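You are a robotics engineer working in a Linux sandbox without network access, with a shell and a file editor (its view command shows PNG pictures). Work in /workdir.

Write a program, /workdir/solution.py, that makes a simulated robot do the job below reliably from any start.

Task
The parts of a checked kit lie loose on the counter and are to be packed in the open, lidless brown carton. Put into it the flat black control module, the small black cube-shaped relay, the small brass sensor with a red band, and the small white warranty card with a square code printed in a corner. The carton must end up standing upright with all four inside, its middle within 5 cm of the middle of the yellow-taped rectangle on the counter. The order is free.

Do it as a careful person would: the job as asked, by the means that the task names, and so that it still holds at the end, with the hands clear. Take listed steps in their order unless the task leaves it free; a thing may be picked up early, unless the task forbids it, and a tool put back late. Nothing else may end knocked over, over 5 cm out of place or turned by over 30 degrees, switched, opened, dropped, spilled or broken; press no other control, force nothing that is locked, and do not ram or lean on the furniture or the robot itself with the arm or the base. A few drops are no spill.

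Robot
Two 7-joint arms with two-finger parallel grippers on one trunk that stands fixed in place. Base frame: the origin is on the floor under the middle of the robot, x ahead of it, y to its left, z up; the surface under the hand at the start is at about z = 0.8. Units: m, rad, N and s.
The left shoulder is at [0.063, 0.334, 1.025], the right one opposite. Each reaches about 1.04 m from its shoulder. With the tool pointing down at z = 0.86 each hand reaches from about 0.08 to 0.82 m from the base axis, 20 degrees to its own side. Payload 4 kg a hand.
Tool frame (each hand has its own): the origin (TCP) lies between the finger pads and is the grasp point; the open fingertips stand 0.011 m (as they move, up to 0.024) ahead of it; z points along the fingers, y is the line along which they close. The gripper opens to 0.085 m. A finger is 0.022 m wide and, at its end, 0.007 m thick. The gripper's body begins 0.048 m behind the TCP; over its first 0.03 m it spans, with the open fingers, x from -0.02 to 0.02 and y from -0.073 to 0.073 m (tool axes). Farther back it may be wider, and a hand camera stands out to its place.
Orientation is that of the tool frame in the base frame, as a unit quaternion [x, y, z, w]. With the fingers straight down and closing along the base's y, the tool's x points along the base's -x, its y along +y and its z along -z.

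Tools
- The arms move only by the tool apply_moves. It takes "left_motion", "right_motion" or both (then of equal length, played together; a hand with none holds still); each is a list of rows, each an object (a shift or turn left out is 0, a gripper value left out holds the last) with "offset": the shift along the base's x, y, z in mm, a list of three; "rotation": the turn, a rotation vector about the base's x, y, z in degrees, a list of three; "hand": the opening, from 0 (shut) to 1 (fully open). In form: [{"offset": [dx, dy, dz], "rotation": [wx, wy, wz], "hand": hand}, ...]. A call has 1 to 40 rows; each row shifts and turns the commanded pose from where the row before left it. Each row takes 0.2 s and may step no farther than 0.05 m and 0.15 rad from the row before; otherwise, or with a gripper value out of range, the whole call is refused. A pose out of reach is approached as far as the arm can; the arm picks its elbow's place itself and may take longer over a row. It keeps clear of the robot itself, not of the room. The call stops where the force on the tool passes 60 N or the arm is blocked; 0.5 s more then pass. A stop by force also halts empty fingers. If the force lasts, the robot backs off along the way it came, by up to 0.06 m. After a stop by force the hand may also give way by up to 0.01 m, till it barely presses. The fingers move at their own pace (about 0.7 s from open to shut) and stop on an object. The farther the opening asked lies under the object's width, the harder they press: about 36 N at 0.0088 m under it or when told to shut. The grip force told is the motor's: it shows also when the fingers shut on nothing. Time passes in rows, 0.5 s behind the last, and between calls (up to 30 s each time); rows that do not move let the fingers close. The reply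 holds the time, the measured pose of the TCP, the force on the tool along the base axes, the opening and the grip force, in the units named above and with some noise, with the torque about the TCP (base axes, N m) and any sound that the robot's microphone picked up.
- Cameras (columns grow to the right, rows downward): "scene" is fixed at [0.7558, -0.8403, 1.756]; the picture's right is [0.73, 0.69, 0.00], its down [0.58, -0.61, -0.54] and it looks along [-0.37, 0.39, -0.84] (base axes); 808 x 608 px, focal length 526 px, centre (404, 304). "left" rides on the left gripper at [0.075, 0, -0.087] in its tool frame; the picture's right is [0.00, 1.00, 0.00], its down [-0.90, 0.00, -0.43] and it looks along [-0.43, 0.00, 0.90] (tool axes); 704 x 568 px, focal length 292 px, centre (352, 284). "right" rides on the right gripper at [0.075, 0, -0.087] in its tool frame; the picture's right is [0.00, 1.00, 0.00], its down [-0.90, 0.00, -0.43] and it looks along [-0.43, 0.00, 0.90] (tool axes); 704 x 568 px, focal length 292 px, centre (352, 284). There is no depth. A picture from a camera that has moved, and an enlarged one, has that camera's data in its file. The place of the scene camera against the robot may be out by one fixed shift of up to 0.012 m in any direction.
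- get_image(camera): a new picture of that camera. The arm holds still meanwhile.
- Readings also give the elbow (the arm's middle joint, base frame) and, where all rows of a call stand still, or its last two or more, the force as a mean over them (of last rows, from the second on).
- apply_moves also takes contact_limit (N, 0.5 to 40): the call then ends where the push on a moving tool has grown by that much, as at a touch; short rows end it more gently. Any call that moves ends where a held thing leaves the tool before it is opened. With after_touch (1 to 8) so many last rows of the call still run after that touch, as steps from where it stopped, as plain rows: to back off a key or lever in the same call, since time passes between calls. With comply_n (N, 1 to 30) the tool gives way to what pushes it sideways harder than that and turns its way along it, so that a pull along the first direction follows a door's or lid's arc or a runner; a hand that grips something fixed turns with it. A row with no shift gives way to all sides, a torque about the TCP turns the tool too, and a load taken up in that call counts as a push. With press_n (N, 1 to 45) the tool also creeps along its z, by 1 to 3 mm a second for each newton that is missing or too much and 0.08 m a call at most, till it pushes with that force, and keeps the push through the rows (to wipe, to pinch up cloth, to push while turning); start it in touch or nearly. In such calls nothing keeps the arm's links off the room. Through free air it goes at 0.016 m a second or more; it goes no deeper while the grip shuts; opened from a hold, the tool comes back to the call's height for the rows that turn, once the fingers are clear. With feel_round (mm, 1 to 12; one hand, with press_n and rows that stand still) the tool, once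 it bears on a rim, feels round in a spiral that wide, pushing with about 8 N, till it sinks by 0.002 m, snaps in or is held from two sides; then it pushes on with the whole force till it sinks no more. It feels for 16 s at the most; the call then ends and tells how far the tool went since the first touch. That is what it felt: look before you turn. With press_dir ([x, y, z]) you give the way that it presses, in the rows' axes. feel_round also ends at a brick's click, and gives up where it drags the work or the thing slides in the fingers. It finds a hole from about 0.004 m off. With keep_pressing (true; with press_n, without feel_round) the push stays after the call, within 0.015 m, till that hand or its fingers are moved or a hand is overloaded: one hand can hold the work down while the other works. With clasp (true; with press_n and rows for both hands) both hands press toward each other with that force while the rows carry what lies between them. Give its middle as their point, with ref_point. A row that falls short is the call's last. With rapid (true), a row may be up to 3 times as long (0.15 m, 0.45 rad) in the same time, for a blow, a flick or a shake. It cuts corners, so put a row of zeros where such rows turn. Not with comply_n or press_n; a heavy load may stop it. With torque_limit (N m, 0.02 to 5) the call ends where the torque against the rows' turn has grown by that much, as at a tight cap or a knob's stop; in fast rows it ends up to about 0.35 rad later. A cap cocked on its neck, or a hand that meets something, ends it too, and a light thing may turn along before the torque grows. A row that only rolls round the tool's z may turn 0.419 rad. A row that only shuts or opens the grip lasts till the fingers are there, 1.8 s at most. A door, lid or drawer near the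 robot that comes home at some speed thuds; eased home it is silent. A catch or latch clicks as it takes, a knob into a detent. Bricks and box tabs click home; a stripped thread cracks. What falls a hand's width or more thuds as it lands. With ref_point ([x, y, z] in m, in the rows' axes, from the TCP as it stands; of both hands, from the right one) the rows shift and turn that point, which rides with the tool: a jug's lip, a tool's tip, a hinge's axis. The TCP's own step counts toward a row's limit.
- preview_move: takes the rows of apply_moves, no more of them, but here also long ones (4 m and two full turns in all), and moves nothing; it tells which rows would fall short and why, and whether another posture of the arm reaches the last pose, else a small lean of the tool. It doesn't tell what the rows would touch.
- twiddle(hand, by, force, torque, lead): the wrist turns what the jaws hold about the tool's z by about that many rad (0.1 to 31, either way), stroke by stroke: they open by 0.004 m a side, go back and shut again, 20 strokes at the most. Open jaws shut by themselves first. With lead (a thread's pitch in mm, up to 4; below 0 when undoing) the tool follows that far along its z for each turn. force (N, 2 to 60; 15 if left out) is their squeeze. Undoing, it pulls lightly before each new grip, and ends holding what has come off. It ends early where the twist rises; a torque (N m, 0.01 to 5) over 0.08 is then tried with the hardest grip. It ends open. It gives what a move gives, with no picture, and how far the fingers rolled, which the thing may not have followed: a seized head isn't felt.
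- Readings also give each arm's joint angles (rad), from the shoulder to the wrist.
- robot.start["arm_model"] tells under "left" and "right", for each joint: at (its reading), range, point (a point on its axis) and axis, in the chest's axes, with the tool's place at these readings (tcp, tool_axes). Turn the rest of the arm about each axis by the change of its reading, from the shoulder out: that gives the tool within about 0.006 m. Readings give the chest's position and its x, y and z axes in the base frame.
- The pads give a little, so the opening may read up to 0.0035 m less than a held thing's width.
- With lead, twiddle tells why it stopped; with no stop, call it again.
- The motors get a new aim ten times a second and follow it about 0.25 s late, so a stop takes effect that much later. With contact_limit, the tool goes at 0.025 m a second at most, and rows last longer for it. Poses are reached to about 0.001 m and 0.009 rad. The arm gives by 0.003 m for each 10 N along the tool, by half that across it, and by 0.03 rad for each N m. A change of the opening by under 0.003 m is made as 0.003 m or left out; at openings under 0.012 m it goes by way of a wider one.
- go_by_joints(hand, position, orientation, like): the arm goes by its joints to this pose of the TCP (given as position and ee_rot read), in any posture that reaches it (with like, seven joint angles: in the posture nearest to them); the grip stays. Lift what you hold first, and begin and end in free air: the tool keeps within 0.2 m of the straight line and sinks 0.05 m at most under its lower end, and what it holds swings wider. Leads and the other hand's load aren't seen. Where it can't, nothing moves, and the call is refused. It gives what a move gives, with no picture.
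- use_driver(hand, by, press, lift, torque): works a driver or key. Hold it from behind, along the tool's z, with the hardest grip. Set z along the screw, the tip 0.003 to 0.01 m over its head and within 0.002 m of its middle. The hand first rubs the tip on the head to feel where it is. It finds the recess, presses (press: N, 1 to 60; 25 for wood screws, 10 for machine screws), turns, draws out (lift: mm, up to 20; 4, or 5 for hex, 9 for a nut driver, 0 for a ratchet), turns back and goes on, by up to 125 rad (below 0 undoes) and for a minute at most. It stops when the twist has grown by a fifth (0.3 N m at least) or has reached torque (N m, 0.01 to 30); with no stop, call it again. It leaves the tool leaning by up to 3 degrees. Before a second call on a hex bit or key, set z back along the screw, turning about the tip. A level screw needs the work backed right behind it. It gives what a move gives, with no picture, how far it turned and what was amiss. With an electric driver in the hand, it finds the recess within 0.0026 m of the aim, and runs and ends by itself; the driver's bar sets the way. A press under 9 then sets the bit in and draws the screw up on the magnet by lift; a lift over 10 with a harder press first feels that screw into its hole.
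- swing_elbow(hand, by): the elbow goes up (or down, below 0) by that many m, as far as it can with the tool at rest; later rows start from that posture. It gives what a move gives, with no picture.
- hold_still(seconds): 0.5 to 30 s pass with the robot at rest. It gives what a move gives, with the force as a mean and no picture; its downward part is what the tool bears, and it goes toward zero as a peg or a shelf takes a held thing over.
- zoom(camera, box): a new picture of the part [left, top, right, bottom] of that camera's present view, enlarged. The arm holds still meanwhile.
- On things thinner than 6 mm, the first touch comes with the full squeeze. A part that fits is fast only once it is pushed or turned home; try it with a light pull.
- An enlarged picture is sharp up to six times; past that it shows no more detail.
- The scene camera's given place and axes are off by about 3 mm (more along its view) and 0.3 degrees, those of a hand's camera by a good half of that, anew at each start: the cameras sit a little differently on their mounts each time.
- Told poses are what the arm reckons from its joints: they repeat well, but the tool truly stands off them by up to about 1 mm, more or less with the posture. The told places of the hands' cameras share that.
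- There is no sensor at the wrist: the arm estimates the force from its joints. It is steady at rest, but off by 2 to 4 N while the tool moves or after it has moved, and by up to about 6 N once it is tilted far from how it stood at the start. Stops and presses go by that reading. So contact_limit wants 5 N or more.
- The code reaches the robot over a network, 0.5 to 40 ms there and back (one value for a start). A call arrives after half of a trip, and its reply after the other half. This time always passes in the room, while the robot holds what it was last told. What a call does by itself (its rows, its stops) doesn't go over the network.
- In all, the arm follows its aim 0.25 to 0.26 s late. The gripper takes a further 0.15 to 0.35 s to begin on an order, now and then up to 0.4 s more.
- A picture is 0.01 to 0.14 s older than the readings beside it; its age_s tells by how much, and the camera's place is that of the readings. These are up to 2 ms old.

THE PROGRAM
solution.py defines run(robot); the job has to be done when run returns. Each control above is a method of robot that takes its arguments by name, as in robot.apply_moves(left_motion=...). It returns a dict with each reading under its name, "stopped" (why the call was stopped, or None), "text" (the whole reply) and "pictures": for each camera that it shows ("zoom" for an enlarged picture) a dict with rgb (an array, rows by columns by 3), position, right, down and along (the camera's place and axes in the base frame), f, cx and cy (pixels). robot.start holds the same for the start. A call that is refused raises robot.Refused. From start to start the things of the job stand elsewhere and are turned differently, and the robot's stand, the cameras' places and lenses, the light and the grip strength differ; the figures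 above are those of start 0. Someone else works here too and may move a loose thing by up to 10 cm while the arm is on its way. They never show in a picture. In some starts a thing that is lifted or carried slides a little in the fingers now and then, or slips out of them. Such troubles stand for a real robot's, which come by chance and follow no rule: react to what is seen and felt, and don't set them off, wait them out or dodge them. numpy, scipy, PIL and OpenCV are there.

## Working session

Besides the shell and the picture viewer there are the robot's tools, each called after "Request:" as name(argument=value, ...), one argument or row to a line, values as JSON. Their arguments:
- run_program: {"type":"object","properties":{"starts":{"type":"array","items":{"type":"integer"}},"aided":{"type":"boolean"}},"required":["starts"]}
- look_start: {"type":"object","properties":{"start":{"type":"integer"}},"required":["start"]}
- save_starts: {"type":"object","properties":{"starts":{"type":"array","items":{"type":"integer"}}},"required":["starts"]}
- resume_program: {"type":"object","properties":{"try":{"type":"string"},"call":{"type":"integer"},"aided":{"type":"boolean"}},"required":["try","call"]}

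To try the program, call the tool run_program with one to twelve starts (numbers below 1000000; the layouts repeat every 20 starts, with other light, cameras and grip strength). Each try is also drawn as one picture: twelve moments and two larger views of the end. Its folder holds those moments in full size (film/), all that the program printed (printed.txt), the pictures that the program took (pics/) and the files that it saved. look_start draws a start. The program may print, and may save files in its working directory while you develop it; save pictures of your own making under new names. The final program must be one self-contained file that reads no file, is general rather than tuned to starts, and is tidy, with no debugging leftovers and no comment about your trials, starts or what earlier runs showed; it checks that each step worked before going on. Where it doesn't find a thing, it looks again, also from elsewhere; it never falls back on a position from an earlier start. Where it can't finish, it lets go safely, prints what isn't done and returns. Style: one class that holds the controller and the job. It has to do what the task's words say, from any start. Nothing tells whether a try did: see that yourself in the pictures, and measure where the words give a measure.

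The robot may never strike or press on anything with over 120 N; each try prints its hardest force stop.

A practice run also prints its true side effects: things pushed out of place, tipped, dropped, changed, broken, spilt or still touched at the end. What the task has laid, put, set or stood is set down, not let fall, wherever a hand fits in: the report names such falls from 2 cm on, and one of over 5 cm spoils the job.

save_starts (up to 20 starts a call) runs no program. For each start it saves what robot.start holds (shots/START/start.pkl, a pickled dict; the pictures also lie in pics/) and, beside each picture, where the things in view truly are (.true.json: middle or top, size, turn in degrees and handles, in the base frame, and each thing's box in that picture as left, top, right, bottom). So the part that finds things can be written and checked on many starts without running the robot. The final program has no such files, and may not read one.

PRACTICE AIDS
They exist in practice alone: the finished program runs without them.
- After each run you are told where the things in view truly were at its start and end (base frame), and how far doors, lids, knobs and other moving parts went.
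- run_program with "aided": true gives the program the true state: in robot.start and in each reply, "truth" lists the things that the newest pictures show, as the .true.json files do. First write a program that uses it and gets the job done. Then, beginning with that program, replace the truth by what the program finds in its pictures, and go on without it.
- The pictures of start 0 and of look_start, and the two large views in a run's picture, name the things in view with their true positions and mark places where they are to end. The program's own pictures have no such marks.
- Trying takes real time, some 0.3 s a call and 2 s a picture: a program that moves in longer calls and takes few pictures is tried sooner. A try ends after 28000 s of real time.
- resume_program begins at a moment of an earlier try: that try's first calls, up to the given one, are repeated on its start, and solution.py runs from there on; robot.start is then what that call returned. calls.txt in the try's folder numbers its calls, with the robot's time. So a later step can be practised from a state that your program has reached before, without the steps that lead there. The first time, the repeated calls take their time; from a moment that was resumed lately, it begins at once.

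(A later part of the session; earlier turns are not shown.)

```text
truly, at the start (base frame, m): control module M 4108 middle [0.557, -0.177, 0.813], turned 160.0 degrees; open carton middle [0.544, -0.367, 0.844], turned -93.0 degrees; relay middle [0.699, -0.458, 0.813], turned -109.0 degrees; temperature sensor middle [0.733, -0.533, 0.809], turned 106.0 degrees; warranty card middle [0.47, -0.63, 0.8], its own corners [[0.413, -0.6, 0.8], [0.46, -0.694, 0.8], [0.527, -0.66, 0.8], [0.48, -0.566, 0.8]], 100% lying open; packing area top [0.695, -0.61, 0.8], turned -90.0 degrees; right catch middle [0.698, 0.042, 0.844], turned to 0.0 degrees (shut 0.0, open 110.0); cable lug middle [0.66, -0.096, 0.811], turned -95.0 degrees; cable lug middle [0.675, -0.067, 0.812], turned 69.0 degrees; cable lug middle [0.661, -0.09, 0.808], turned -27.0 degrees; cable lug middle [0.686, -0.083, 0.807], turned -44.0 degrees; cable lug middle [0.666, -0.098, 0.804], turned -139.0 degrees; cable lug middle [0.672, -0.122, 0.815], turned 172.0 degrees; cable lug middle [0.668, -0.111, 0.807], turned 96.0 degrees; cable lug middle [0.701, -0.089, 0.815], turned 156.0 degrees; cable lug middle [0.679, -0.114, 0.807], turned 95.0 degrees
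truly, at the end (base frame, m): control module M 4108 middle [0.693, -0.631, 0.817], turned 180.0 degrees; open carton middle [0.695, -0.61, 0.844], turned -90.0 degrees; relay middle [0.664, -0.557, 0.817], turned -90.0 degrees; temperature sensor middle [0.725, -0.555, 0.813], turned 90.0 degrees; warranty card middle [0.734, -0.633, 0.834], its own corners [[0.71, -0.58, 0.863], [0.71, -0.685, 0.863], [0.756, -0.685, 0.804], [0.756, -0.58, 0.804]], 69% lying open; packing area top [0.695, -0.61, 0.8], turned -90.0 degrees; weighing tub middle [0.84, -0.55, 0.843], turned -90.0 degrees; goods-in pad middle [0.695, -0.82, 0.804], turned 180.0 degrees; right catch middle [0.374, 0.264, 0.83], turned to 110.0 degrees (shut 0.0, open 110.0); organiser lid middle [0.602, 0.337, 0.884], turned to 147.0 degrees (shut 0.0, open 140.0); mailer tab middle [0.822, -0.82, 0.85], turned to 0.0 degrees (shut 0.0, open 150.0); open organiser middle [0.46, 0.338, 0.821], turned -90.0 degrees; tub of nuts middle [0.95, -0.59, 0.843], turned -90.0 degrees; test button middle [0.924, -0.418, 0.855], slid to -0.0 (shut 0.0, open 0.003); marker pen middle [0.8, -0.32, 0.809], turned -85.0 degrees; tester power switch middle [0.919, -0.374, 0.867], turned to 0.0 degrees (shut 0.0, open 44.0)
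truly, parts that move: right catch turns from 0 (shut) to 110 (open) degrees: 0 at the start, 0 to 110 on the way, 110 at the end; organiser lid turns from 0 (shut) to 140 (open) degrees: 147 at the start, -0 to 147 on the way, 147 at the end; box lid turns from 0 (shut) to 125 (open) degrees: -0 at the start, -0 to -0 on the way, -0 at the end; left catch turns from 0 (shut) to 110 (open) degrees: 0 at the start, 0 to 110 on the way, 110 at the end; mailer tab turns from 0 (shut) to 150 (open) degrees: 0 at the start, 0 to 0 on the way, 0 at the end; mailer lid turns from 0 (shut) to 125 (open) degrees: -0 at the start, -0 to -0 on the way, -0 at the end; mailer tuck flap turns from -17 (shut) to 90 (open) degrees: 0.5 at the start, 0.5 to 0.5 on the way, 0.5 at the end; test button slides from 0 (shut) to 3 (open) mm: -0 at the start, -0 to -0 on the way, -0 at the end
Setback: the card is not to be seen.
Setback: the card is not to be seen.
Setback: the card is not to be seen.
Setback: the card is not to be seen.
Setback: the card is not to be seen.
Not done: the card is not in the carton.

start 106: the program ran to its end; ended at 344 s after 221 calls; force stops 0; side effects: none; picture: runs/007_start106/film.png
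truly, at the start (base frame, m): control module M 4108 middle [0.416, -0.157, 0.813], turned -23.0 degrees; open carton middle [0.336, -0.406, 0.844], turned -99.0 degrees; relay middle [0.527, -0.187, 0.813], turned -124.0 degrees; temperature sensor middle [0.604, -0.373, 0.809], turned -46.0 degrees; warranty card middle [0.37, -0.63, 0.8], its own corners [[0.313, -0.6, 0.8], [0.36, -0.694, 0.8], [0.427, -0.66, 0.8], [0.38, -0.566, 0.8]], 100% lying open; packing area top [0.595, -0.61, 0.8], turned -90.0 degrees; right catch middle [0.598, 0.042, 0.844], turned to 0.0 degrees (shut 0.0, open 110.0); cable lug middle [0.56, -0.096, 0.811], turned -95.0 degrees; cable lug middle [0.575, -0.067, 0.812], turned 69.0 degrees; cable lug middle [0.561, -0.09, 0.808], turned -27.0 degrees; cable lug middle [0.572, -0.122, 0.815], turned 172.0 degrees; cable lug middle [0.586, -0.083, 0.807], turned -44.0 degrees; cable lug middle [0.566, -0.098, 0.804], turned -139.0 degrees; cable lug middle [0.568, -0.111, 0.807], turned 96.0 degrees; cable lug middle [0.601, -0.089, 0.815], turned 156.0 degrees; cable lug middle [0.579, -0.114, 0.807], turned 95.0 degrees
truly, at the end (base frame, m): control module M 4108 middle [0.551, -0.623, 0.817], turned 1.0 degrees; open carton middle [0.548, -0.601, 0.844], turned -89.0 degrees; relay middle [0.523, -0.548, 0.817], turned -89.0 degrees; temperature sensor middle [0.579, -0.546, 0.813], turned -90.0 degrees; warranty card middle [0.37, -0.63, 0.8], its own corners [[0.313, -0.6, 0.8], [0.36, -0.694, 0.8], [0.427, -0.66, 0.8], [0.38, -0.566, 0.8]], 100% lying open; packing area top [0.595, -0.61, 0.8], turned -90.0 degrees; organiser lid middle [0.502, 0.337, 0.884], turned to 147.0 degrees (shut 0.0, open 140.0); goods-in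 pad middle [0.595, -0.82, 0.804], turned 180.0 degrees; weighing tub middle [0.74, -0.55, 0.843], turned -90.0 degrees; mailer tuck flap middle [0.725, -0.799, 0.838], turned to 0.5 degrees (shut -17.0, open 90.0); open organiser middle [0.36, 0.338, 0.821], turned -90.0 degrees; mailer tab middle [0.722, -0.82, 0.85], turned to 0.0 degrees (shut 0.0, open 150.0); right catch middle [0.274, 0.264, 0.83], turned to 110.0 degrees (shut 0.0, open 110.0); left catch middle [0.276, 0.414, 0.83], turned to 110.0 degrees (shut 0.0, open 110.0); left catch middle [0.577, 0.191, 0.844], turned to 0.0 degrees (shut 0.0, open 110.0); mailer lid middle [0.808, -0.8, 0.862], turned to -0.0 degrees (shut 0.0, open 125.0)
truly, parts that move: right catch turns from 0 (shut) to 110 (open) degrees: 0 at the start, 0 to 110 on the way, 110 at the end; organiser lid turns from 0 (shut) to 140 (open) degrees: 147 at the start, 147 to 147 on the way, 147 at the end; left catch turns from 0 (shut) to 110 (open) degrees: 110 at the start, 110 to 110 on the way, 110 at the end; left catch turns from 0 (shut) to 110 (open) degrees: 0 at the start, 0 to 0 on the way, 0 at the end; box lid turns from 0 (shut) to 125 (open) degrees: -0 at the start, -0 to -0 on the way, -0 at the end; calculator point key slides from 0 (shut) to 2 (open) mm: -0 at the start, -0 to -0 on the way, -0 at the end; organiser lid turns from 0 (shut) to 140 (open) degrees: -0 at the start, -0 to -0 on the way, -0 at the end; calculator double zero key slides from 0 (shut) to 2 (open) mm: -0 at the start, -0 to -0 on the way, -0 at the end
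Setback: the jaws shut to 0.0 mm, which is not the sensor.
Setback: the relay slipped out of the jaws.
Setback: the hand did not arrive (None).
Setback: the hand did not arrive (None).
Setback: the hand did not arrive (None).
Setback: the hand did not arrive (None).
Setback: the hand did not arrive (None).
Setback: the hand did not arrive (None).
Setback: the hand did not arrive (None).
Setback: the hand did not arrive (None).
Setback: the fingers met something on their way to the carton's wall.
Setback: the hand did not arrive (None).
Setback: the hand did not arrive (None).
Setback: the hand did not arrive (None).
Setback: the hand did not arrive (None).
Setback: the hand did not arrive (None).
Setback: the hand did not arrive (None).
Setback: the hand did not arrive (None).
Setback: the hand did not arrive (None).
Setback: the hand did not arrive (None).
Setback: the hand did not arrive (None).
Setback: the hand did not arrive (None).
Setback: the hand did not arrive (None).
Setback: the hand did not arrive (None).
Setback: the hand did not arrive (None).
Setback: the hand did not arrive (None).
Not done: the carton is not in the rectangle.
Not done: the card is not in the carton.

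start 107: the program ran to its end; ended at 276 s after 153 calls; force stops 0; side effects: none; picture: runs/007_start107/film.png
truly, at the start (base frame, m): control module M 4108 middle [0.327, -0.106, 0.813], turned 148.0 degrees; open carton middle [0.402, -0.383, 0.844], turned 177.0 degrees; relay middle [0.478, -0.139, 0.813], turned 94.0 degrees; temperature sensor middle [0.641, -0.42, 0.809], turned 33.0 degrees; warranty card middle [0.37, -0.63, 0.8], its own corners [[0.313, -0.6, 0.8], [0.36, -0.694, 0.8], [0.427, -0.66, 0.8], [0.38, -0.566, 0.8]], 100% lying open; packing area top [0.595, -0.61, 0.8], turned -90.0 degrees; cable lug middle [0.56, -0.096, 0.811], turned -95.0 degrees; cable lug middle [0.561, -0.09, 0.808], turned -27.0 degrees; cable lug middle [0.575, -0.067, 0.812], turned 69.0 degrees; right catch middle [0.598, 0.042, 0.844], turned to 0.0 degrees (shut 0.0, open 110.0); cable lug middle [0.572, -0.121, 0.815], turned 172.0 degrees; cable lug middle [0.568, -0.111, 0.807], turned 96.0 degrees; cable lug middle [0.566, -0.098, 0.804], turned -139.0 degrees; cable lug middle [0.586, -0.083, 0.807], turned -44.0 degrees; cable lug middle [0.579, -0.114, 0.807], turned 95.0 degrees; cable lug middle [0.589, -0.121, 0.811], turned 127.0 degrees
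truly, at the end (base frame, m): control module M 4108 middle [0.596, -0.629, 0.817], turned 0.0 degrees; open carton middle [0.595, -0.61, 0.844], turned 90.0 degrees; relay middle [0.566, -0.556, 0.817], turned 90.0 degrees; temperature sensor middle [0.623, -0.554, 0.813], turned -90.0 degrees; warranty card middle [0.618, -0.631, 0.83], its own corners [[0.581, -0.578, 0.83], [0.58, -0.683, 0.83], [0.655, -0.684, 0.83], [0.656, -0.579, 0.83]], 100% lying open; packing area top [0.595, -0.61, 0.8], turned -90.0 degrees; weighing tub middle [0.74, -0.55, 0.843], turned -90.0 degrees; organiser lid middle [0.502, 0.337, 0.884], turned to 147.0 degrees (shut 0.0, open 140.0); goods-in pad middle [0.595, -0.82, 0.804], turned 180.0 degrees; mailer tuck flap middle [0.725, -0.799, 0.838], turned to 0.5 degrees (shut -17.0, open 90.0); open organiser middle [0.36, 0.338, 0.821], turned -90.0 degrees; mailer tab middle [0.722, -0.82, 0.85], turned to 0.0 degrees (shut 0.0, open 150.0); right catch middle [0.274, 0.264, 0.83], turned to 110.0 degrees (shut 0.0, open 110.0); tub of nuts middle [0.85, -0.59, 0.843], turned -90.0 degrees; test button middle [0.824, -0.418, 0.855], slid to -0.0 (shut 0.0, open 0.003); marker pen middle [0.7, -0.32, 0.809], turned -85.0 degrees
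truly, parts that move: right catch turns from 0 (shut) to 110 (open) degrees: 0 at the start, 0 to 110 on the way, 110 at the end; organiser lid turns from 0 (shut) to 140 (open) degrees: 147 at the start, 147 to 147 on the way, 147 at the end; right catch turns from 0 (shut) to 110 (open) degrees: 110 at the start, 110 to 110 on the way, 110 at the end; left catch turns from 0 (shut) to 110 (open) degrees: 0 at the start, 0 to 0 on the way, 0 at the end; box lid turns from 0 (shut) to 125 (open) degrees: -0 at the start, -0 to -0 on the way, -0 at the end; calculator point key slides from 0 (shut) to 2 (open) mm: -0 at the start, -0 to -0 on the way, -0 at the end; organiser lid turns from 0 (shut) to 140 (open) degrees: -0 at the start, -0 to -0 on the way, -0 at the end; calculator three key slides from 0 (shut) to 2 (open) mm: -0 at the start, -0 to -0 on the way, -0 at the end
All four are in the carton, and it stands in the rectangle.

start 108: the program ran to its end; ended at 654 s after 483 calls; force stops 0; side effects: none; picture: runs/007_start108/film.png
truly, at the start (base frame, m): control module M 4108 middle [0.478, 0.037, 0.813], turned -69.0 degrees; open carton middle [0.516, -0.314, 0.844], turned 1.0 degrees; relay middle [0.555, -0.068, 0.813], turned 20.0 degrees; temperature sensor middle [0.744, -0.228, 0.809], turned -172.0 degrees; warranty card middle [0.47, -0.58, 0.8], its own corners [[0.413, -0.55, 0.8], [0.46, -0.644, 0.8], [0.527, -0.61, 0.8], [0.48, -0.516, 0.8]], 100% lying open; packing area top [0.695, -0.56, 0.8], turned -90.0 degrees; cable lug middle [0.66, -0.046, 0.811], turned -95.0 degrees; cable lug middle [0.661, -0.04, 0.808], turned -27.0 degrees; cable lug middle [0.675, -0.017, 0.812], turned 69.0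 degrees; cable lug middle [0.672, -0.072, 0.815], turned 172.0 degrees; cable lug middle [0.668, -0.061, 0.807], turned 96.0 degrees; cable lug middle [0.666, -0.048, 0.804], turned -139.0 degrees; cable lug middle [0.686, -0.033, 0.807], turned -44.0 degrees; cable lug middle [0.679, -0.064, 0.807], turned 95.0 degrees; right catch middle [0.698, 0.092, 0.844], turned to 0.0 degrees (shut 0.0, open 110.0); cable lug middle [0.689, -0.071, 0.811], turned 127.0 degrees
truly, at the end (base frame, m): control module M 4108 middle [0.695, -0.582, 0.817], turned -1.0 degrees; open carton middle [0.695, -0.561, 0.844], turned 89.0 degrees; relay middle [0.667, -0.508, 0.817], turned 89.0 degrees; temperature sensor middle [0.727, -0.507, 0.813], turned -91.0 degrees; warranty card middle [0.735, -0.581, 0.835], its own corners [[0.713, -0.528, 0.865], [0.712, -0.633, 0.865], [0.756, -0.633, 0.804], [0.757, -0.528, 0.804]], 68% lying open; packing area top [0.695, -0.56, 0.8], turned -90.0 degrees; weighing tub middle [0.84, -0.5, 0.843], turned -90.0 degrees; right catch middle [0.374, 0.314, 0.83], turned to 110.0 degrees (shut 0.0, open 110.0); goods-in pad middle [0.695, -0.77, 0.804], turned 180.0 degrees; mailer tuck flap middle [0.825, -0.749, 0.838], turned to 0.5 degrees (shut -17.0, open 90.0); mailer tab middle [0.822, -0.77, 0.85], turned to 0.0 degrees (shut 0.0, open 150.0); organiser lid middle [0.602, 0.387, 0.884], turned to 147.0 degrees (shut 0.0, open 140.0); tub of nuts middle [0.95, -0.54, 0.843], turned -90.0 degrees; test button middle [0.924, -0.368, 0.855], slid to -0.0 (shut 0.0, open 0.003); marker pen middle [0.8, -0.27, 0.809], turned -85.0 degrees; open organiser middle [0.46, 0.388, 0.821], turned -90.0 degrees
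truly, parts that move: right catch turns from 0 (shut) to 110 (open) degrees: 0 at the start, 0 to 110 on the way, 110 at the end; organiser lid turns from 0 (shut) to 140 (open) degrees: 147 at the start, 147 to 147 on the way, 147 at the end; left catch turns from 0 (shut) to 110 (open) degrees: 0 at the start, 0 to 110 on the way, 110 at the end; mailer tab turns from 0 (shut) to 150 (open) degrees: 0 at the start, 0 to 0 on the way, 0 at the end; mailer tuck flap turns from -17 (shut) to 90 (open) degrees: 0.5 at the start, 0.5 to 0.5 on the way, 0.5 at the end; mailer lid turns from 0 (shut) to 125 (open) degrees: -0 at the start, -0 to -0 on the way, -0 at the end; test button slides from 0 (shut) to 3 (open) mm: -0 at the start, -0 to -0 on the way, -0 at the end; tester power switch turns from 0 (shut) to 44 (open) degrees: 0 at the start, 0 to 0 on the way, 0 at the end
Setback: the sensor is no longer where it was.
Setback: the card is not to be seen.
Setback: the card is not to be seen.
Setback: the card is not to be seen.
Setback: the card is not to be seen.
Setback: the card is not to be seen.
Not done: the card is not in the carton.

start 109: the program ran to its end; ended at 294 s after 167 calls; force stops 0; side effects: none; picture: runs/007_start109/film.png
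truly, at the start (base frame, m): control module M 4108 middle [0.36, -0.073, 0.813], turned -160.0 degrees; open carton middle [0.389, -0.481, 0.844], turned 87.0 degrees; relay middle [0.516, -0.239, 0.813], turned -63.0 degrees; temperature sensor middle [0.729, -0.522, 0.809], turned 169.0 degrees; warranty card middle [0.37, -0.68, 0.8], its own corners [[0.313, -0.65, 0.8], [0.36, -0.744, 0.8], [0.427, -0.71, 0.8], [0.38, -0.616, 0.8]], 100% lying open; packing area top [0.595, -0.66, 0.8], turned -90.0 degrees; right catch middle [0.598, -0.008, 0.844], turned to 0.0 degrees (shut 0.0, open 110.0); cable lug middle [0.575, -0.117, 0.812], turned 69.0 degrees; cable lug middle [0.56, -0.146, 0.811], turned -95.0 degrees; cable lug middle [0.561, -0.14, 0.808], turned -27.0 degrees; cable lug middle [0.586, -0.133, 0.807], turned -44.0 degrees; cable lug middle [0.572, -0.171, 0.815], turned 172.0 degrees; cable lug middle [0.566, -0.148, 0.804], turned -139.0 degrees; cable lug middle [0.568, -0.161, 0.807], turned 96.0 degrees; cable lug middle [0.601, -0.139, 0.815], turned 156.0 degrees; cable lug middle [0.579, -0.164, 0.807], turned 95.0 degrees
truly, at the end (base frame, m): control module M 4108 middle [0.603, -0.676, 0.817], turned 180.0 degrees; open carton middle [0.595, -0.66, 0.844], turned 90.0 degrees; relay middle [0.567, -0.611, 0.817], turned -95.0 degrees; temperature sensor middle [0.625, -0.606, 0.813], turned -90.0 degrees; warranty card middle [0.618, -0.685, 0.83], its own corners [[0.579, -0.633, 0.83], [0.582, -0.738, 0.829], [0.657, -0.736, 0.83], [0.654, -0.631, 0.83]], 100% lying open; packing area top [0.595, -0.66, 0.8], turned -90.0 degrees; weighing tub middle [0.74, -0.6, 0.843], turned -90.0 degrees; organiser lid middle [0.502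, 0.287, 0.884], turned to 147.0 degrees (shut 0.0, open 140.0); goods-in pad middle [0.595, -0.87, 0.804], turned 180.0 degrees; mailer tuck flap middle [0.725, -0.849, 0.838], turned to 0.5 degrees (shut -17.0, open 90.0); open organiser middle [0.36, 0.288, 0.821], turned -90.0 degrees; mailer tab middle [0.722, -0.87, 0.85], turned to 0.0 degrees (shut 0.0, open 150.0); tub of nuts middle [0.85, -0.64, 0.843], turned -90.0 degrees; test button middle [0.824, -0.468, 0.855], slid to -0.0 (shut 0.0, open 0.003); marker pen middle [0.7, -0.37, 0.809], turned -85.0 degrees; right catch middle [0.274, 0.214, 0.83], turned to 110.0 degrees (shut 0.0, open 110.0)
truly, parts that move: right catch turns from 0 (shut) to 110 (open) degrees: 0 at the start, 0 to 110 on the way, 110 at the end; organiser lid turns from 0 (shut) to 140 (open) degrees: 147 at the start, 147 to 147 on the way, 147 at the end; box lid turns from 0 (shut) to 125 (open) degrees: -0 at the start, -0 to -0 on the way, -0 at the end; left catch turns from 0 (shut) to 110 (open) degrees: 0 at the start, 0 to 0 on the way, 0 at the end; calculator plus key slides from 0 (shut) to 2 (open) mm: -0 at the start, -0 to -0 on the way, -0 at the end; calculator point key slides from 0 (shut) to 2 (open) mm: -0 at the start, -0 to -0 on the way, -0 at the end; calculator double zero key slides from 0 (shut) to 2 (open) mm: -0 at the start, -0 to -0 on the way, -0 at the end; calculator three key slides from 0 (shut) to 2 (open) mm: -0 at the start, -0 to -0 on the way, -0 at the end
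Setback: the module is no longer where it was.
All four are in the carton, and it stands in the rectangle.

start 115: the program ran to its end; ended at 22 s after 17 calls; force stops 0; side effects: none; picture: runs/007_start115/film.png
truly, at the start (base frame, m): control module M 4108 middle [0.54, -0.08, 0.813], turned 127.0 degrees; open carton middle [0.415, -0.354, 0.844], turned 91.0 degrees; relay middle [0.47, -0.202, 0.813], turned -45.0 degrees; temperature sensor middle [0.758, -0.15, 0.809], turned -108.0 degrees; warranty card middle [0.47, -0.58, 0.8], its own corners [[0.413, -0.55, 0.8], [0.46, -0.644, 0.8], [0.527, -0.61, 0.8], [0.48, -0.516, 0.8]], 100% lying open; packing area top [0.695, -0.56, 0.8], turned -90.0 degrees; cable lug middle [0.66, -0.046, 0.811], turned -95.0 degrees; right catch middle [0.698, 0.092, 0.844], turned to 0.0 degrees (shut 0.0, open 110.0); cable lug middle [0.661, -0.04, 0.808], turned -27.0 degrees; cable lug middle [0.675, -0.017, 0.812], turned 69.0 degrees; cable lug middle [0.672, -0.071, 0.815], turned 172.0 degrees; cable lug middle [0.666, -0.048, 0.804], turned -139.0 degrees; cable lug middle [0.686, -0.033, 0.807], turned -44.0 degrees; cable lug middle [0.668, -0.061, 0.807], turned 96.0 degrees; cable lug middle [0.679, -0.064, 0.807], turned 95.0 degrees; cable lug middle [0.701, -0.039, 0.815], turned 156.0 degrees
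truly, at the end (base frame, m): control module M 4108 middle [0.54, -0.08, 0.813], turned 127.0 degrees; open carton middle [0.415, -0.354, 0.844], turned 91.0 degrees; relay middle [0.47, -0.202, 0.813], turned -45.0 degrees; temperature sensor middle [0.758, -0.15, 0.809], turned -108.0 degrees; warranty card middle [0.47, -0.58, 0.8], its own corners [[0.413, -0.55, 0.8], [0.46, -0.644, 0.8], [0.527, -0.61, 0.8], [0.48, -0.516, 0.8]], 100% lying open; packing area top [0.695, -0.56, 0.8], turned -90.0 degrees; cable lug middle [0.672, -0.071, 0.815], turned 172.0 degrees; cable lug middle [0.668, -0.061, 0.807], turned 96.0 degrees; cable lug middle [0.689, -0.071, 0.811], turned 127.0 degrees; cable lug middle [0.679, -0.064, 0.807], turned 95.0 degrees; cable lug middle [0.66, -0.046, 0.811], turned -95.0 degrees; cable lug middle [0.715, -0.057, 0.81], turned 58.0 degrees; cable lug middle [0.661, -0.04, 0.808], turned -27.0 degrees; cable lug middle [0.696, -0.067, 0.804], turned -63.0 degrees; cable lug middle [0.666, -0.048, 0.804], turned -139.0 degrees; cable lug middle [0.706, -0.071, 0.807], turned 174.0 degrees
truly, parts that move: right catch turns from 0 (shut) to 110 (open) degrees: 0 at the start, 0 to 110 on the way, 110 at the end; organiser lid turns from 0 (shut) to 140 (open) degrees: 147 at the start, 147 to 147 on the way, 147 at the end; left catch turns from 0 (shut) to 110 (open) degrees: 110 at the start, 110 to 110 on the way, 110 at the end; left catch turns from 0 (shut) to 110 (open) degrees: 0 at the start, 0 to 0 on the way, 0 at the end; mailer tab turns from 0 (shut) to 150 (open) degrees: 0 at the start, 0 to 0 on the way, 0 at the end; mailer tuck flap turns from -17 (shut) to 90 (open) degrees: 0.5 at the start, 0.5 to 0.5 on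 the way, 0.5 at the end; mailer lid turns from 0 (shut) to 125 (open) degrees: -0 at the start, -0 to -0 on the way, -0 at the end; left catch turns from 0 (shut) to 110 (open) degrees: 110 at the start, 110 to 110 on the way, 110 at the end
Setback: the hand did not arrive (None).
Not done: the sensor is not in the carton.
Not done: the relay is not in the carton.
Not done: the module is not in the carton.
Not done: the card is not in the carton.
Not done: the carton is not in the rectangle.

start 116: the program ran to its end; ended at 294 s after 171 calls; force stops 0; side effects: none; picture: runs/007_start116/film.png
truly, at the start (base frame, m): control module M 4108 middle [0.336, -0.221, 0.813], turned 47.0 degrees; open carton middle [0.356, -0.466, 0.844], turned -165.0 degrees; relay middle [0.615, -0.232, 0.813], turned 147.0 degrees; temperature sensor middle [0.39, -0.339, 0.809], turned 170.0 degrees; warranty card middle [0.37, -0.63, 0.8], its own corners [[0.313, -0.6, 0.8], [0.36, -0.694, 0.8], [0.427, -0.66, 0.8], [0.38, -0.566, 0.8]], 100% lying open; packing area top [0.595, -0.61, 0.8], turned -90.0 degrees; right catch middle [0.598, 0.042, 0.844], turned to 0.0 degrees (shut 0.0, open 110.0); cable lug middle [0.575, -0.067, 0.812], turned 69.0 degrees; cable lug middle [0.56, -0.096, 0.811], turned -95.0 degrees; cable lug middle [0.561, -0.09, 0.808], turned -27.0 degrees; cable lug middle [0.572, -0.122, 0.815], turned 172.0 degrees; cable lug middle [0.601, -0.089, 0.815], turned 156.0 degrees; cable lug middle [0.586, -0.083, 0.807], turned -44.0 degrees; cable lug middle [0.566, -0.098, 0.804], turned -139.0 degrees; cable lug middle [0.568, -0.111, 0.807], turned 96.0 degrees; cable lug middle [0.615, -0.077, 0.806], turned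 -7.0 degrees
truly, at the end (base frame, m): control module M 4108 middle [0.611, -0.629, 0.817], turned 0.0 degrees; open carton middle [0.594, -0.611, 0.844], turned -90.0 degrees; relay middle [0.589, -0.555, 0.817], turned 86.0 degrees; temperature sensor middle [0.633, -0.559, 0.813], turned 98.0 degrees; warranty card middle [0.617, -0.632, 0.83], its own corners [[0.579, -0.58, 0.83], [0.581, -0.685, 0.83], [0.656, -0.683, 0.83], [0.654, -0.579, 0.83]], 100% lying open; packing area top [0.595, -0.61, 0.8], turned -90.0 degrees; weighing tub middle [0.74, -0.55, 0.843], turned -90.0 degrees; organiser lid middle [0.502, 0.337, 0.884], turned to 147.0 degrees (shut 0.0, open 140.0); goods-in pad middle [0.595, -0.82, 0.804], turned 180.0 degrees; mailer tuck flap middle [0.725, -0.799, 0.838], turned to 0.5 degrees (shut -17.0, open 90.0); open organiser middle [0.36, 0.338, 0.821], turned -90.0 degrees; mailer tab middle [0.722, -0.82, 0.85], turned to 0.0 degrees (shut 0.0, open 150.0); tub of nuts middle [0.85, -0.59, 0.843], turned -90.0 degrees; test button middle [0.824, -0.418, 0.855], slid to -0.0 (shut 0.0, open 0.003); marker pen middle [0.7, -0.32, 0.809], turned -85.0 degrees; tester power switch middle [0.819, -0.374, 0.867], turned to 0.0 degrees (shut 0.0, open 44.0)
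truly, parts that move: right catch turns from 0 (shut) to 110 (open) degrees: 0 at the start, 0 to 110 on the way, 0 at the end; organiser lid turns from 0 (shut) to 140 (open) degrees: 147 at the start, 147 to 147 on the way, 147 at the end; left catch turns from 0 (shut) to 110 (open) degrees: 0 at the start, 0 to 0 on the way, 0 at the end; organiser lid turns from 0 (shut) to 140 (open) degrees: -0 at the start, -0 to -0 on the way, -0 at the end; organiser lid turns from 0 (shut) to 140 (open) degrees: 147 at the start, -0 to 147 on the way, 147 at the end; mailer tab turns from 0 (shut) to 150 (open) degrees: 0 at the start, 0 to 0 on the way, 0 at the end; mailer tuck flap turns from -17 (shut) to 90 (open) degrees: 0.5 at the start, 0.5 to 0.5 on the way, 0.5 at the end; mailer lid turns from 0 (shut) to 125 (open) degrees: -0 at the start, -0 to -0 on the way, -0 at the end
Setback: the sensor slipped out of the jaws.
All four are in the carton, and it stands in the rectangle.

start 117: the program ran to its end; ended at 673 s after 496 calls; force stops 0; side effects: none; picture: runs/007_start117/film.png
truly, at the start (base frame, m): control module M 4108 middle [0.409, -0.137, 0.813], turned 138.0 degrees; open carton middle [0.364, -0.44, 0.844], turned -103.0 degrees; relay middle [0.644, -0.507, 0.813], turned -98.0 degrees; temperature sensor middle [0.547, -0.547, 0.809], turned -117.0 degrees; warranty card middle [0.37, -0.68, 0.8], its own corners [[0.313, -0.65, 0.8], [0.36, -0.744, 0.8], [0.427, -0.71, 0.8], [0.38, -0.616, 0.8]], 100% lying open; packing area top [0.595, -0.66, 0.8], turned -90.0 degrees; right catch middle [0.598, -0.008, 0.844], turned to 0.0 degrees (shut 0.0, open 110.0); organiser lid middle [0.662, 0.077, 0.845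], turned to -0.0 degrees (shut 0.0, open 140.0); cable lug middle [0.575, -0.117, 0.812], turned 69.0 degrees; cable lug middle [0.56, -0.146, 0.811], turned -95.0 degrees; cable lug middle [0.586, -0.133, 0.807], turned -44.0 degrees; left catch middle [0.577, 0.141, 0.844], turned to 0.0 degrees (shut 0.0, open 110.0); cable lug middle [0.561, -0.14, 0.808], turned -27.0 degrees; cable lug middle [0.601, -0.139, 0.815], turned 156.0 degrees; cable lug middle [0.615, -0.127, 0.806], turned -7.0 degrees; cable lug middle [0.566, -0.148, 0.804], turned -139.0 degrees
truly, at the end (base frame, m): control module M 4108 middle [0.596, -0.685, 0.817], turned 180.0 degrees; open carton middle [0.593, -0.663, 0.844], turned -90.0 degrees; relay middle [0.569, -0.61, 0.817], turned -88.0 degrees; temperature sensor middle [0.618, -0.609, 0.813], turned -91.0 degrees; warranty card middle [0.628, -0.68, 0.841], its own corners [[0.603, -0.627, 0.866], [0.6, -0.732, 0.866], [0.655, -0.733, 0.816], [0.655, -0.628, 0.813]], 82% lying open; packing area top [0.595, -0.66, 0.8], turned -90.0 degrees; weighing tub middle [0.74, -0.6, 0.843], turned -90.0 degrees; organiser lid middle [0.502, 0.287, 0.884], turned to 147.0 degrees (shut 0.0, open 140.0); goods-in pad middle [0.595, -0.87, 0.804], turned 180.0 degrees; mailer tuck flap middle [0.725, -0.849, 0.838], turned to 0.5 degrees (shut -17.0, open 90.0); open organiser middle [0.36, 0.288, 0.821], turned -90.0 degrees; mailer tab middle [0.722, -0.87, 0.85], turned to 0.0 degrees (shut 0.0, open 150.0); tub of nuts middle [0.85, -0.64, 0.843], turned -90.0 degrees; left catch middle [0.275, 0.364, 0.83], turned to 110.0 degrees (shut 0.0, open 110.0); test button middle [0.824, -0.468, 0.855], slid to -0.0 (shut 0.0, open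 0.003); marker pen middle [0.7, -0.37, 0.809], turned -85.0 degrees
truly, parts that move: right catch turns from 0 (shut) to 110 (open) degrees: 0 at the start, 0 to 110 on the way, 110 at the end; organiser lid turns from 0 (shut) to 140 (open) degrees: -0 at the start, -0 to 147 on the way, 147 at the end; left catch turns from 0 (shut) to 110 (open) degrees: 0 at the start, 0 to 110 on the way, 110 at the end; box lid turns from 0 (shut) to 125 (open) degrees: -0 at the start, -0 to -0 on the way, -0 at the end; calculator equals key slides from 0 (shut) to 2 (open) mm: -0 at the start, -0 to -0 on the way, -0 at the end; calculator plus key slides from 0 (shut) to 2 (open) mm: -0 at the start, -0 to -0 on the way, -0 at the end; calculator minus key slides from 0 (shut) to 2 (open) mm: -0 at the start, -0 to -0 on the way, -0 at the end; calculator times key slides from 0 (shut) to 2 (open) mm: -0 at the start, -0 to -0 on the way, -0 at the end
Setback: the module is no longer where it was.
Setback: the module is no longer where it was.
Setback: the card is not to be seen.
Setback: the card is not to be seen.
Setback: the card is not to be seen.
Setback: the card is not to be seen.
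Setback: the card is not to be seen.
Not done: the card is not in the carton.

start 118: the program ran to its end; ended at 652 s after 468 calls; force stops 0; side effects: none; picture: runs/007_start118/film.png
truly, at the start (base frame, m): control module M 4108 middle [0.38, -0.211, 0.813], turned 90.0 degrees; open carton middle [0.384, -0.448, 0.844], turned -180.0 degrees; relay middle [0.679, -0.235, 0.813], turned -174.0 degrees; temperature sensor middle [0.525, -0.445, 0.809], turned -20.0 degrees; warranty card middle [0.42, -0.63, 0.8], its own corners [[0.363, -0.6, 0.8], [0.41, -0.694, 0.8], [0.477, -0.66, 0.8], [0.43, -0.566, 0.8]], 100% lying open; packing area top [0.645, -0.61, 0.8], turned -90.0 degrees; right catch middle [0.648, 0.042, 0.844], turned to 0.0 degrees (shut 0.0, open 110.0); cable lug middle [0.625, -0.067, 0.812], turned 69.0 degrees; cable lug middle [0.61, -0.096, 0.811], turned -95.0 degrees; cable lug middle [0.611, -0.09, 0.808], turned -27.0 degrees; cable lug middle [0.636, -0.083, 0.807], turned -44.0 degrees; cable lug middle [0.622, -0.121, 0.815], turned 172.0 degrees; cable lug middle [0.616, -0.098, 0.804], turned -139.0 degrees; cable lug middle [0.618, -0.111, 0.807], turned 96.0 degrees; cable lug middle [0.651, -0.089, 0.815], turned 156.0 degrees; cable lug middle [0.629, -0.114, 0.807], turned 95.0 degrees
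truly, at the end (base frame, m): control module M 4108 middle [0.645, -0.634, 0.817], turned -1.0 degrees; open carton middle [0.645, -0.612, 0.844], turned -90.0 degrees; relay middle [0.618, -0.56, 0.817], turned -93.0 degrees; temperature sensor middle [0.671, -0.564, 0.813], turned -4.0 degrees; warranty card middle [0.685, -0.63, 0.835], its own corners [[0.662, -0.578, 0.865], [0.661, -0.683, 0.864], [0.707, -0.683, 0.804], [0.707, -0.578, 0.804]], 69% lying open; packing area top [0.645, -0.61, 0.8], turned -90.0 degrees; weighing tub middle [0.79, -0.55, 0.843], turned -90.0 degrees; organiser lid middle [0.552, 0.337, 0.884], turned to 147.0 degrees (shut 0.0, open 140.0); goods-in pad middle [0.645, -0.82, 0.804], turned 180.0 degrees; mailer tuck flap middle [0.775, -0.799, 0.838], turned to 0.5 degrees (shut -17.0, open 90.0); open organiser middle [0.41, 0.338, 0.821], turned -90.0 degrees; mailer tab middle [0.772, -0.82, 0.85], turned to 0.0 degrees (shut 0.0, open 150.0); tub of nuts middle [0.9, -0.59, 0.843], turned -90.0 degrees; test button middle [0.874, -0.418, 0.855], slid to -0.0 (shut 0.0, open 0.003); marker pen middle [0.75, -0.32, 0.809], turned -85.0 degrees; tester power switch middle [0.869, -0.374, 0.867], turned to 0.0 degrees (shut 0.0, open 44.0)
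truly, parts that move: right catch turns from 0 (shut) to 110 (open) degrees: 0 at the start, 0 to 110 on the way, 110 at the end; organiser lid turns from 0 (shut) to 140 (open) degrees: 147 at the start, -0 to 147 on the way, 147 at the end; left catch turns from 0 (shut) to 110 (open) degrees: 0 at the start, 0 to 110 on the way, 110 at the end; box lid turns from 0 (shut) to 125 (open) degrees: -0 at the start, -0 to -0 on the way, -0 at the end; mailer tab turns from 0 (shut) to 150 (open) degrees: 0 at the start, 0 to 0 on the way, 0 at the end; mailer tuck flap turns from -17 (shut) to 90 (open) degrees: 0.5 at the start, 0.5 to 0.5 on the way, 0.5 at the end; mailer lid turns from 0 (shut) to 125 (open) degrees: -0 at the start, -0 to -0 on the way, -0 at the end; test button slides from 0 (shut) to 3 (open) mm: -0 at the start, -0 to -0 on the way, -0 at the end
Setback: the card is not to be seen.
Setback: the card is not to be seen.
Setback: the card is not to be seen.
Setback: the card is not to be seen.
Setback: the card is not to be seen.
Not done: the card is not in the carton.
```

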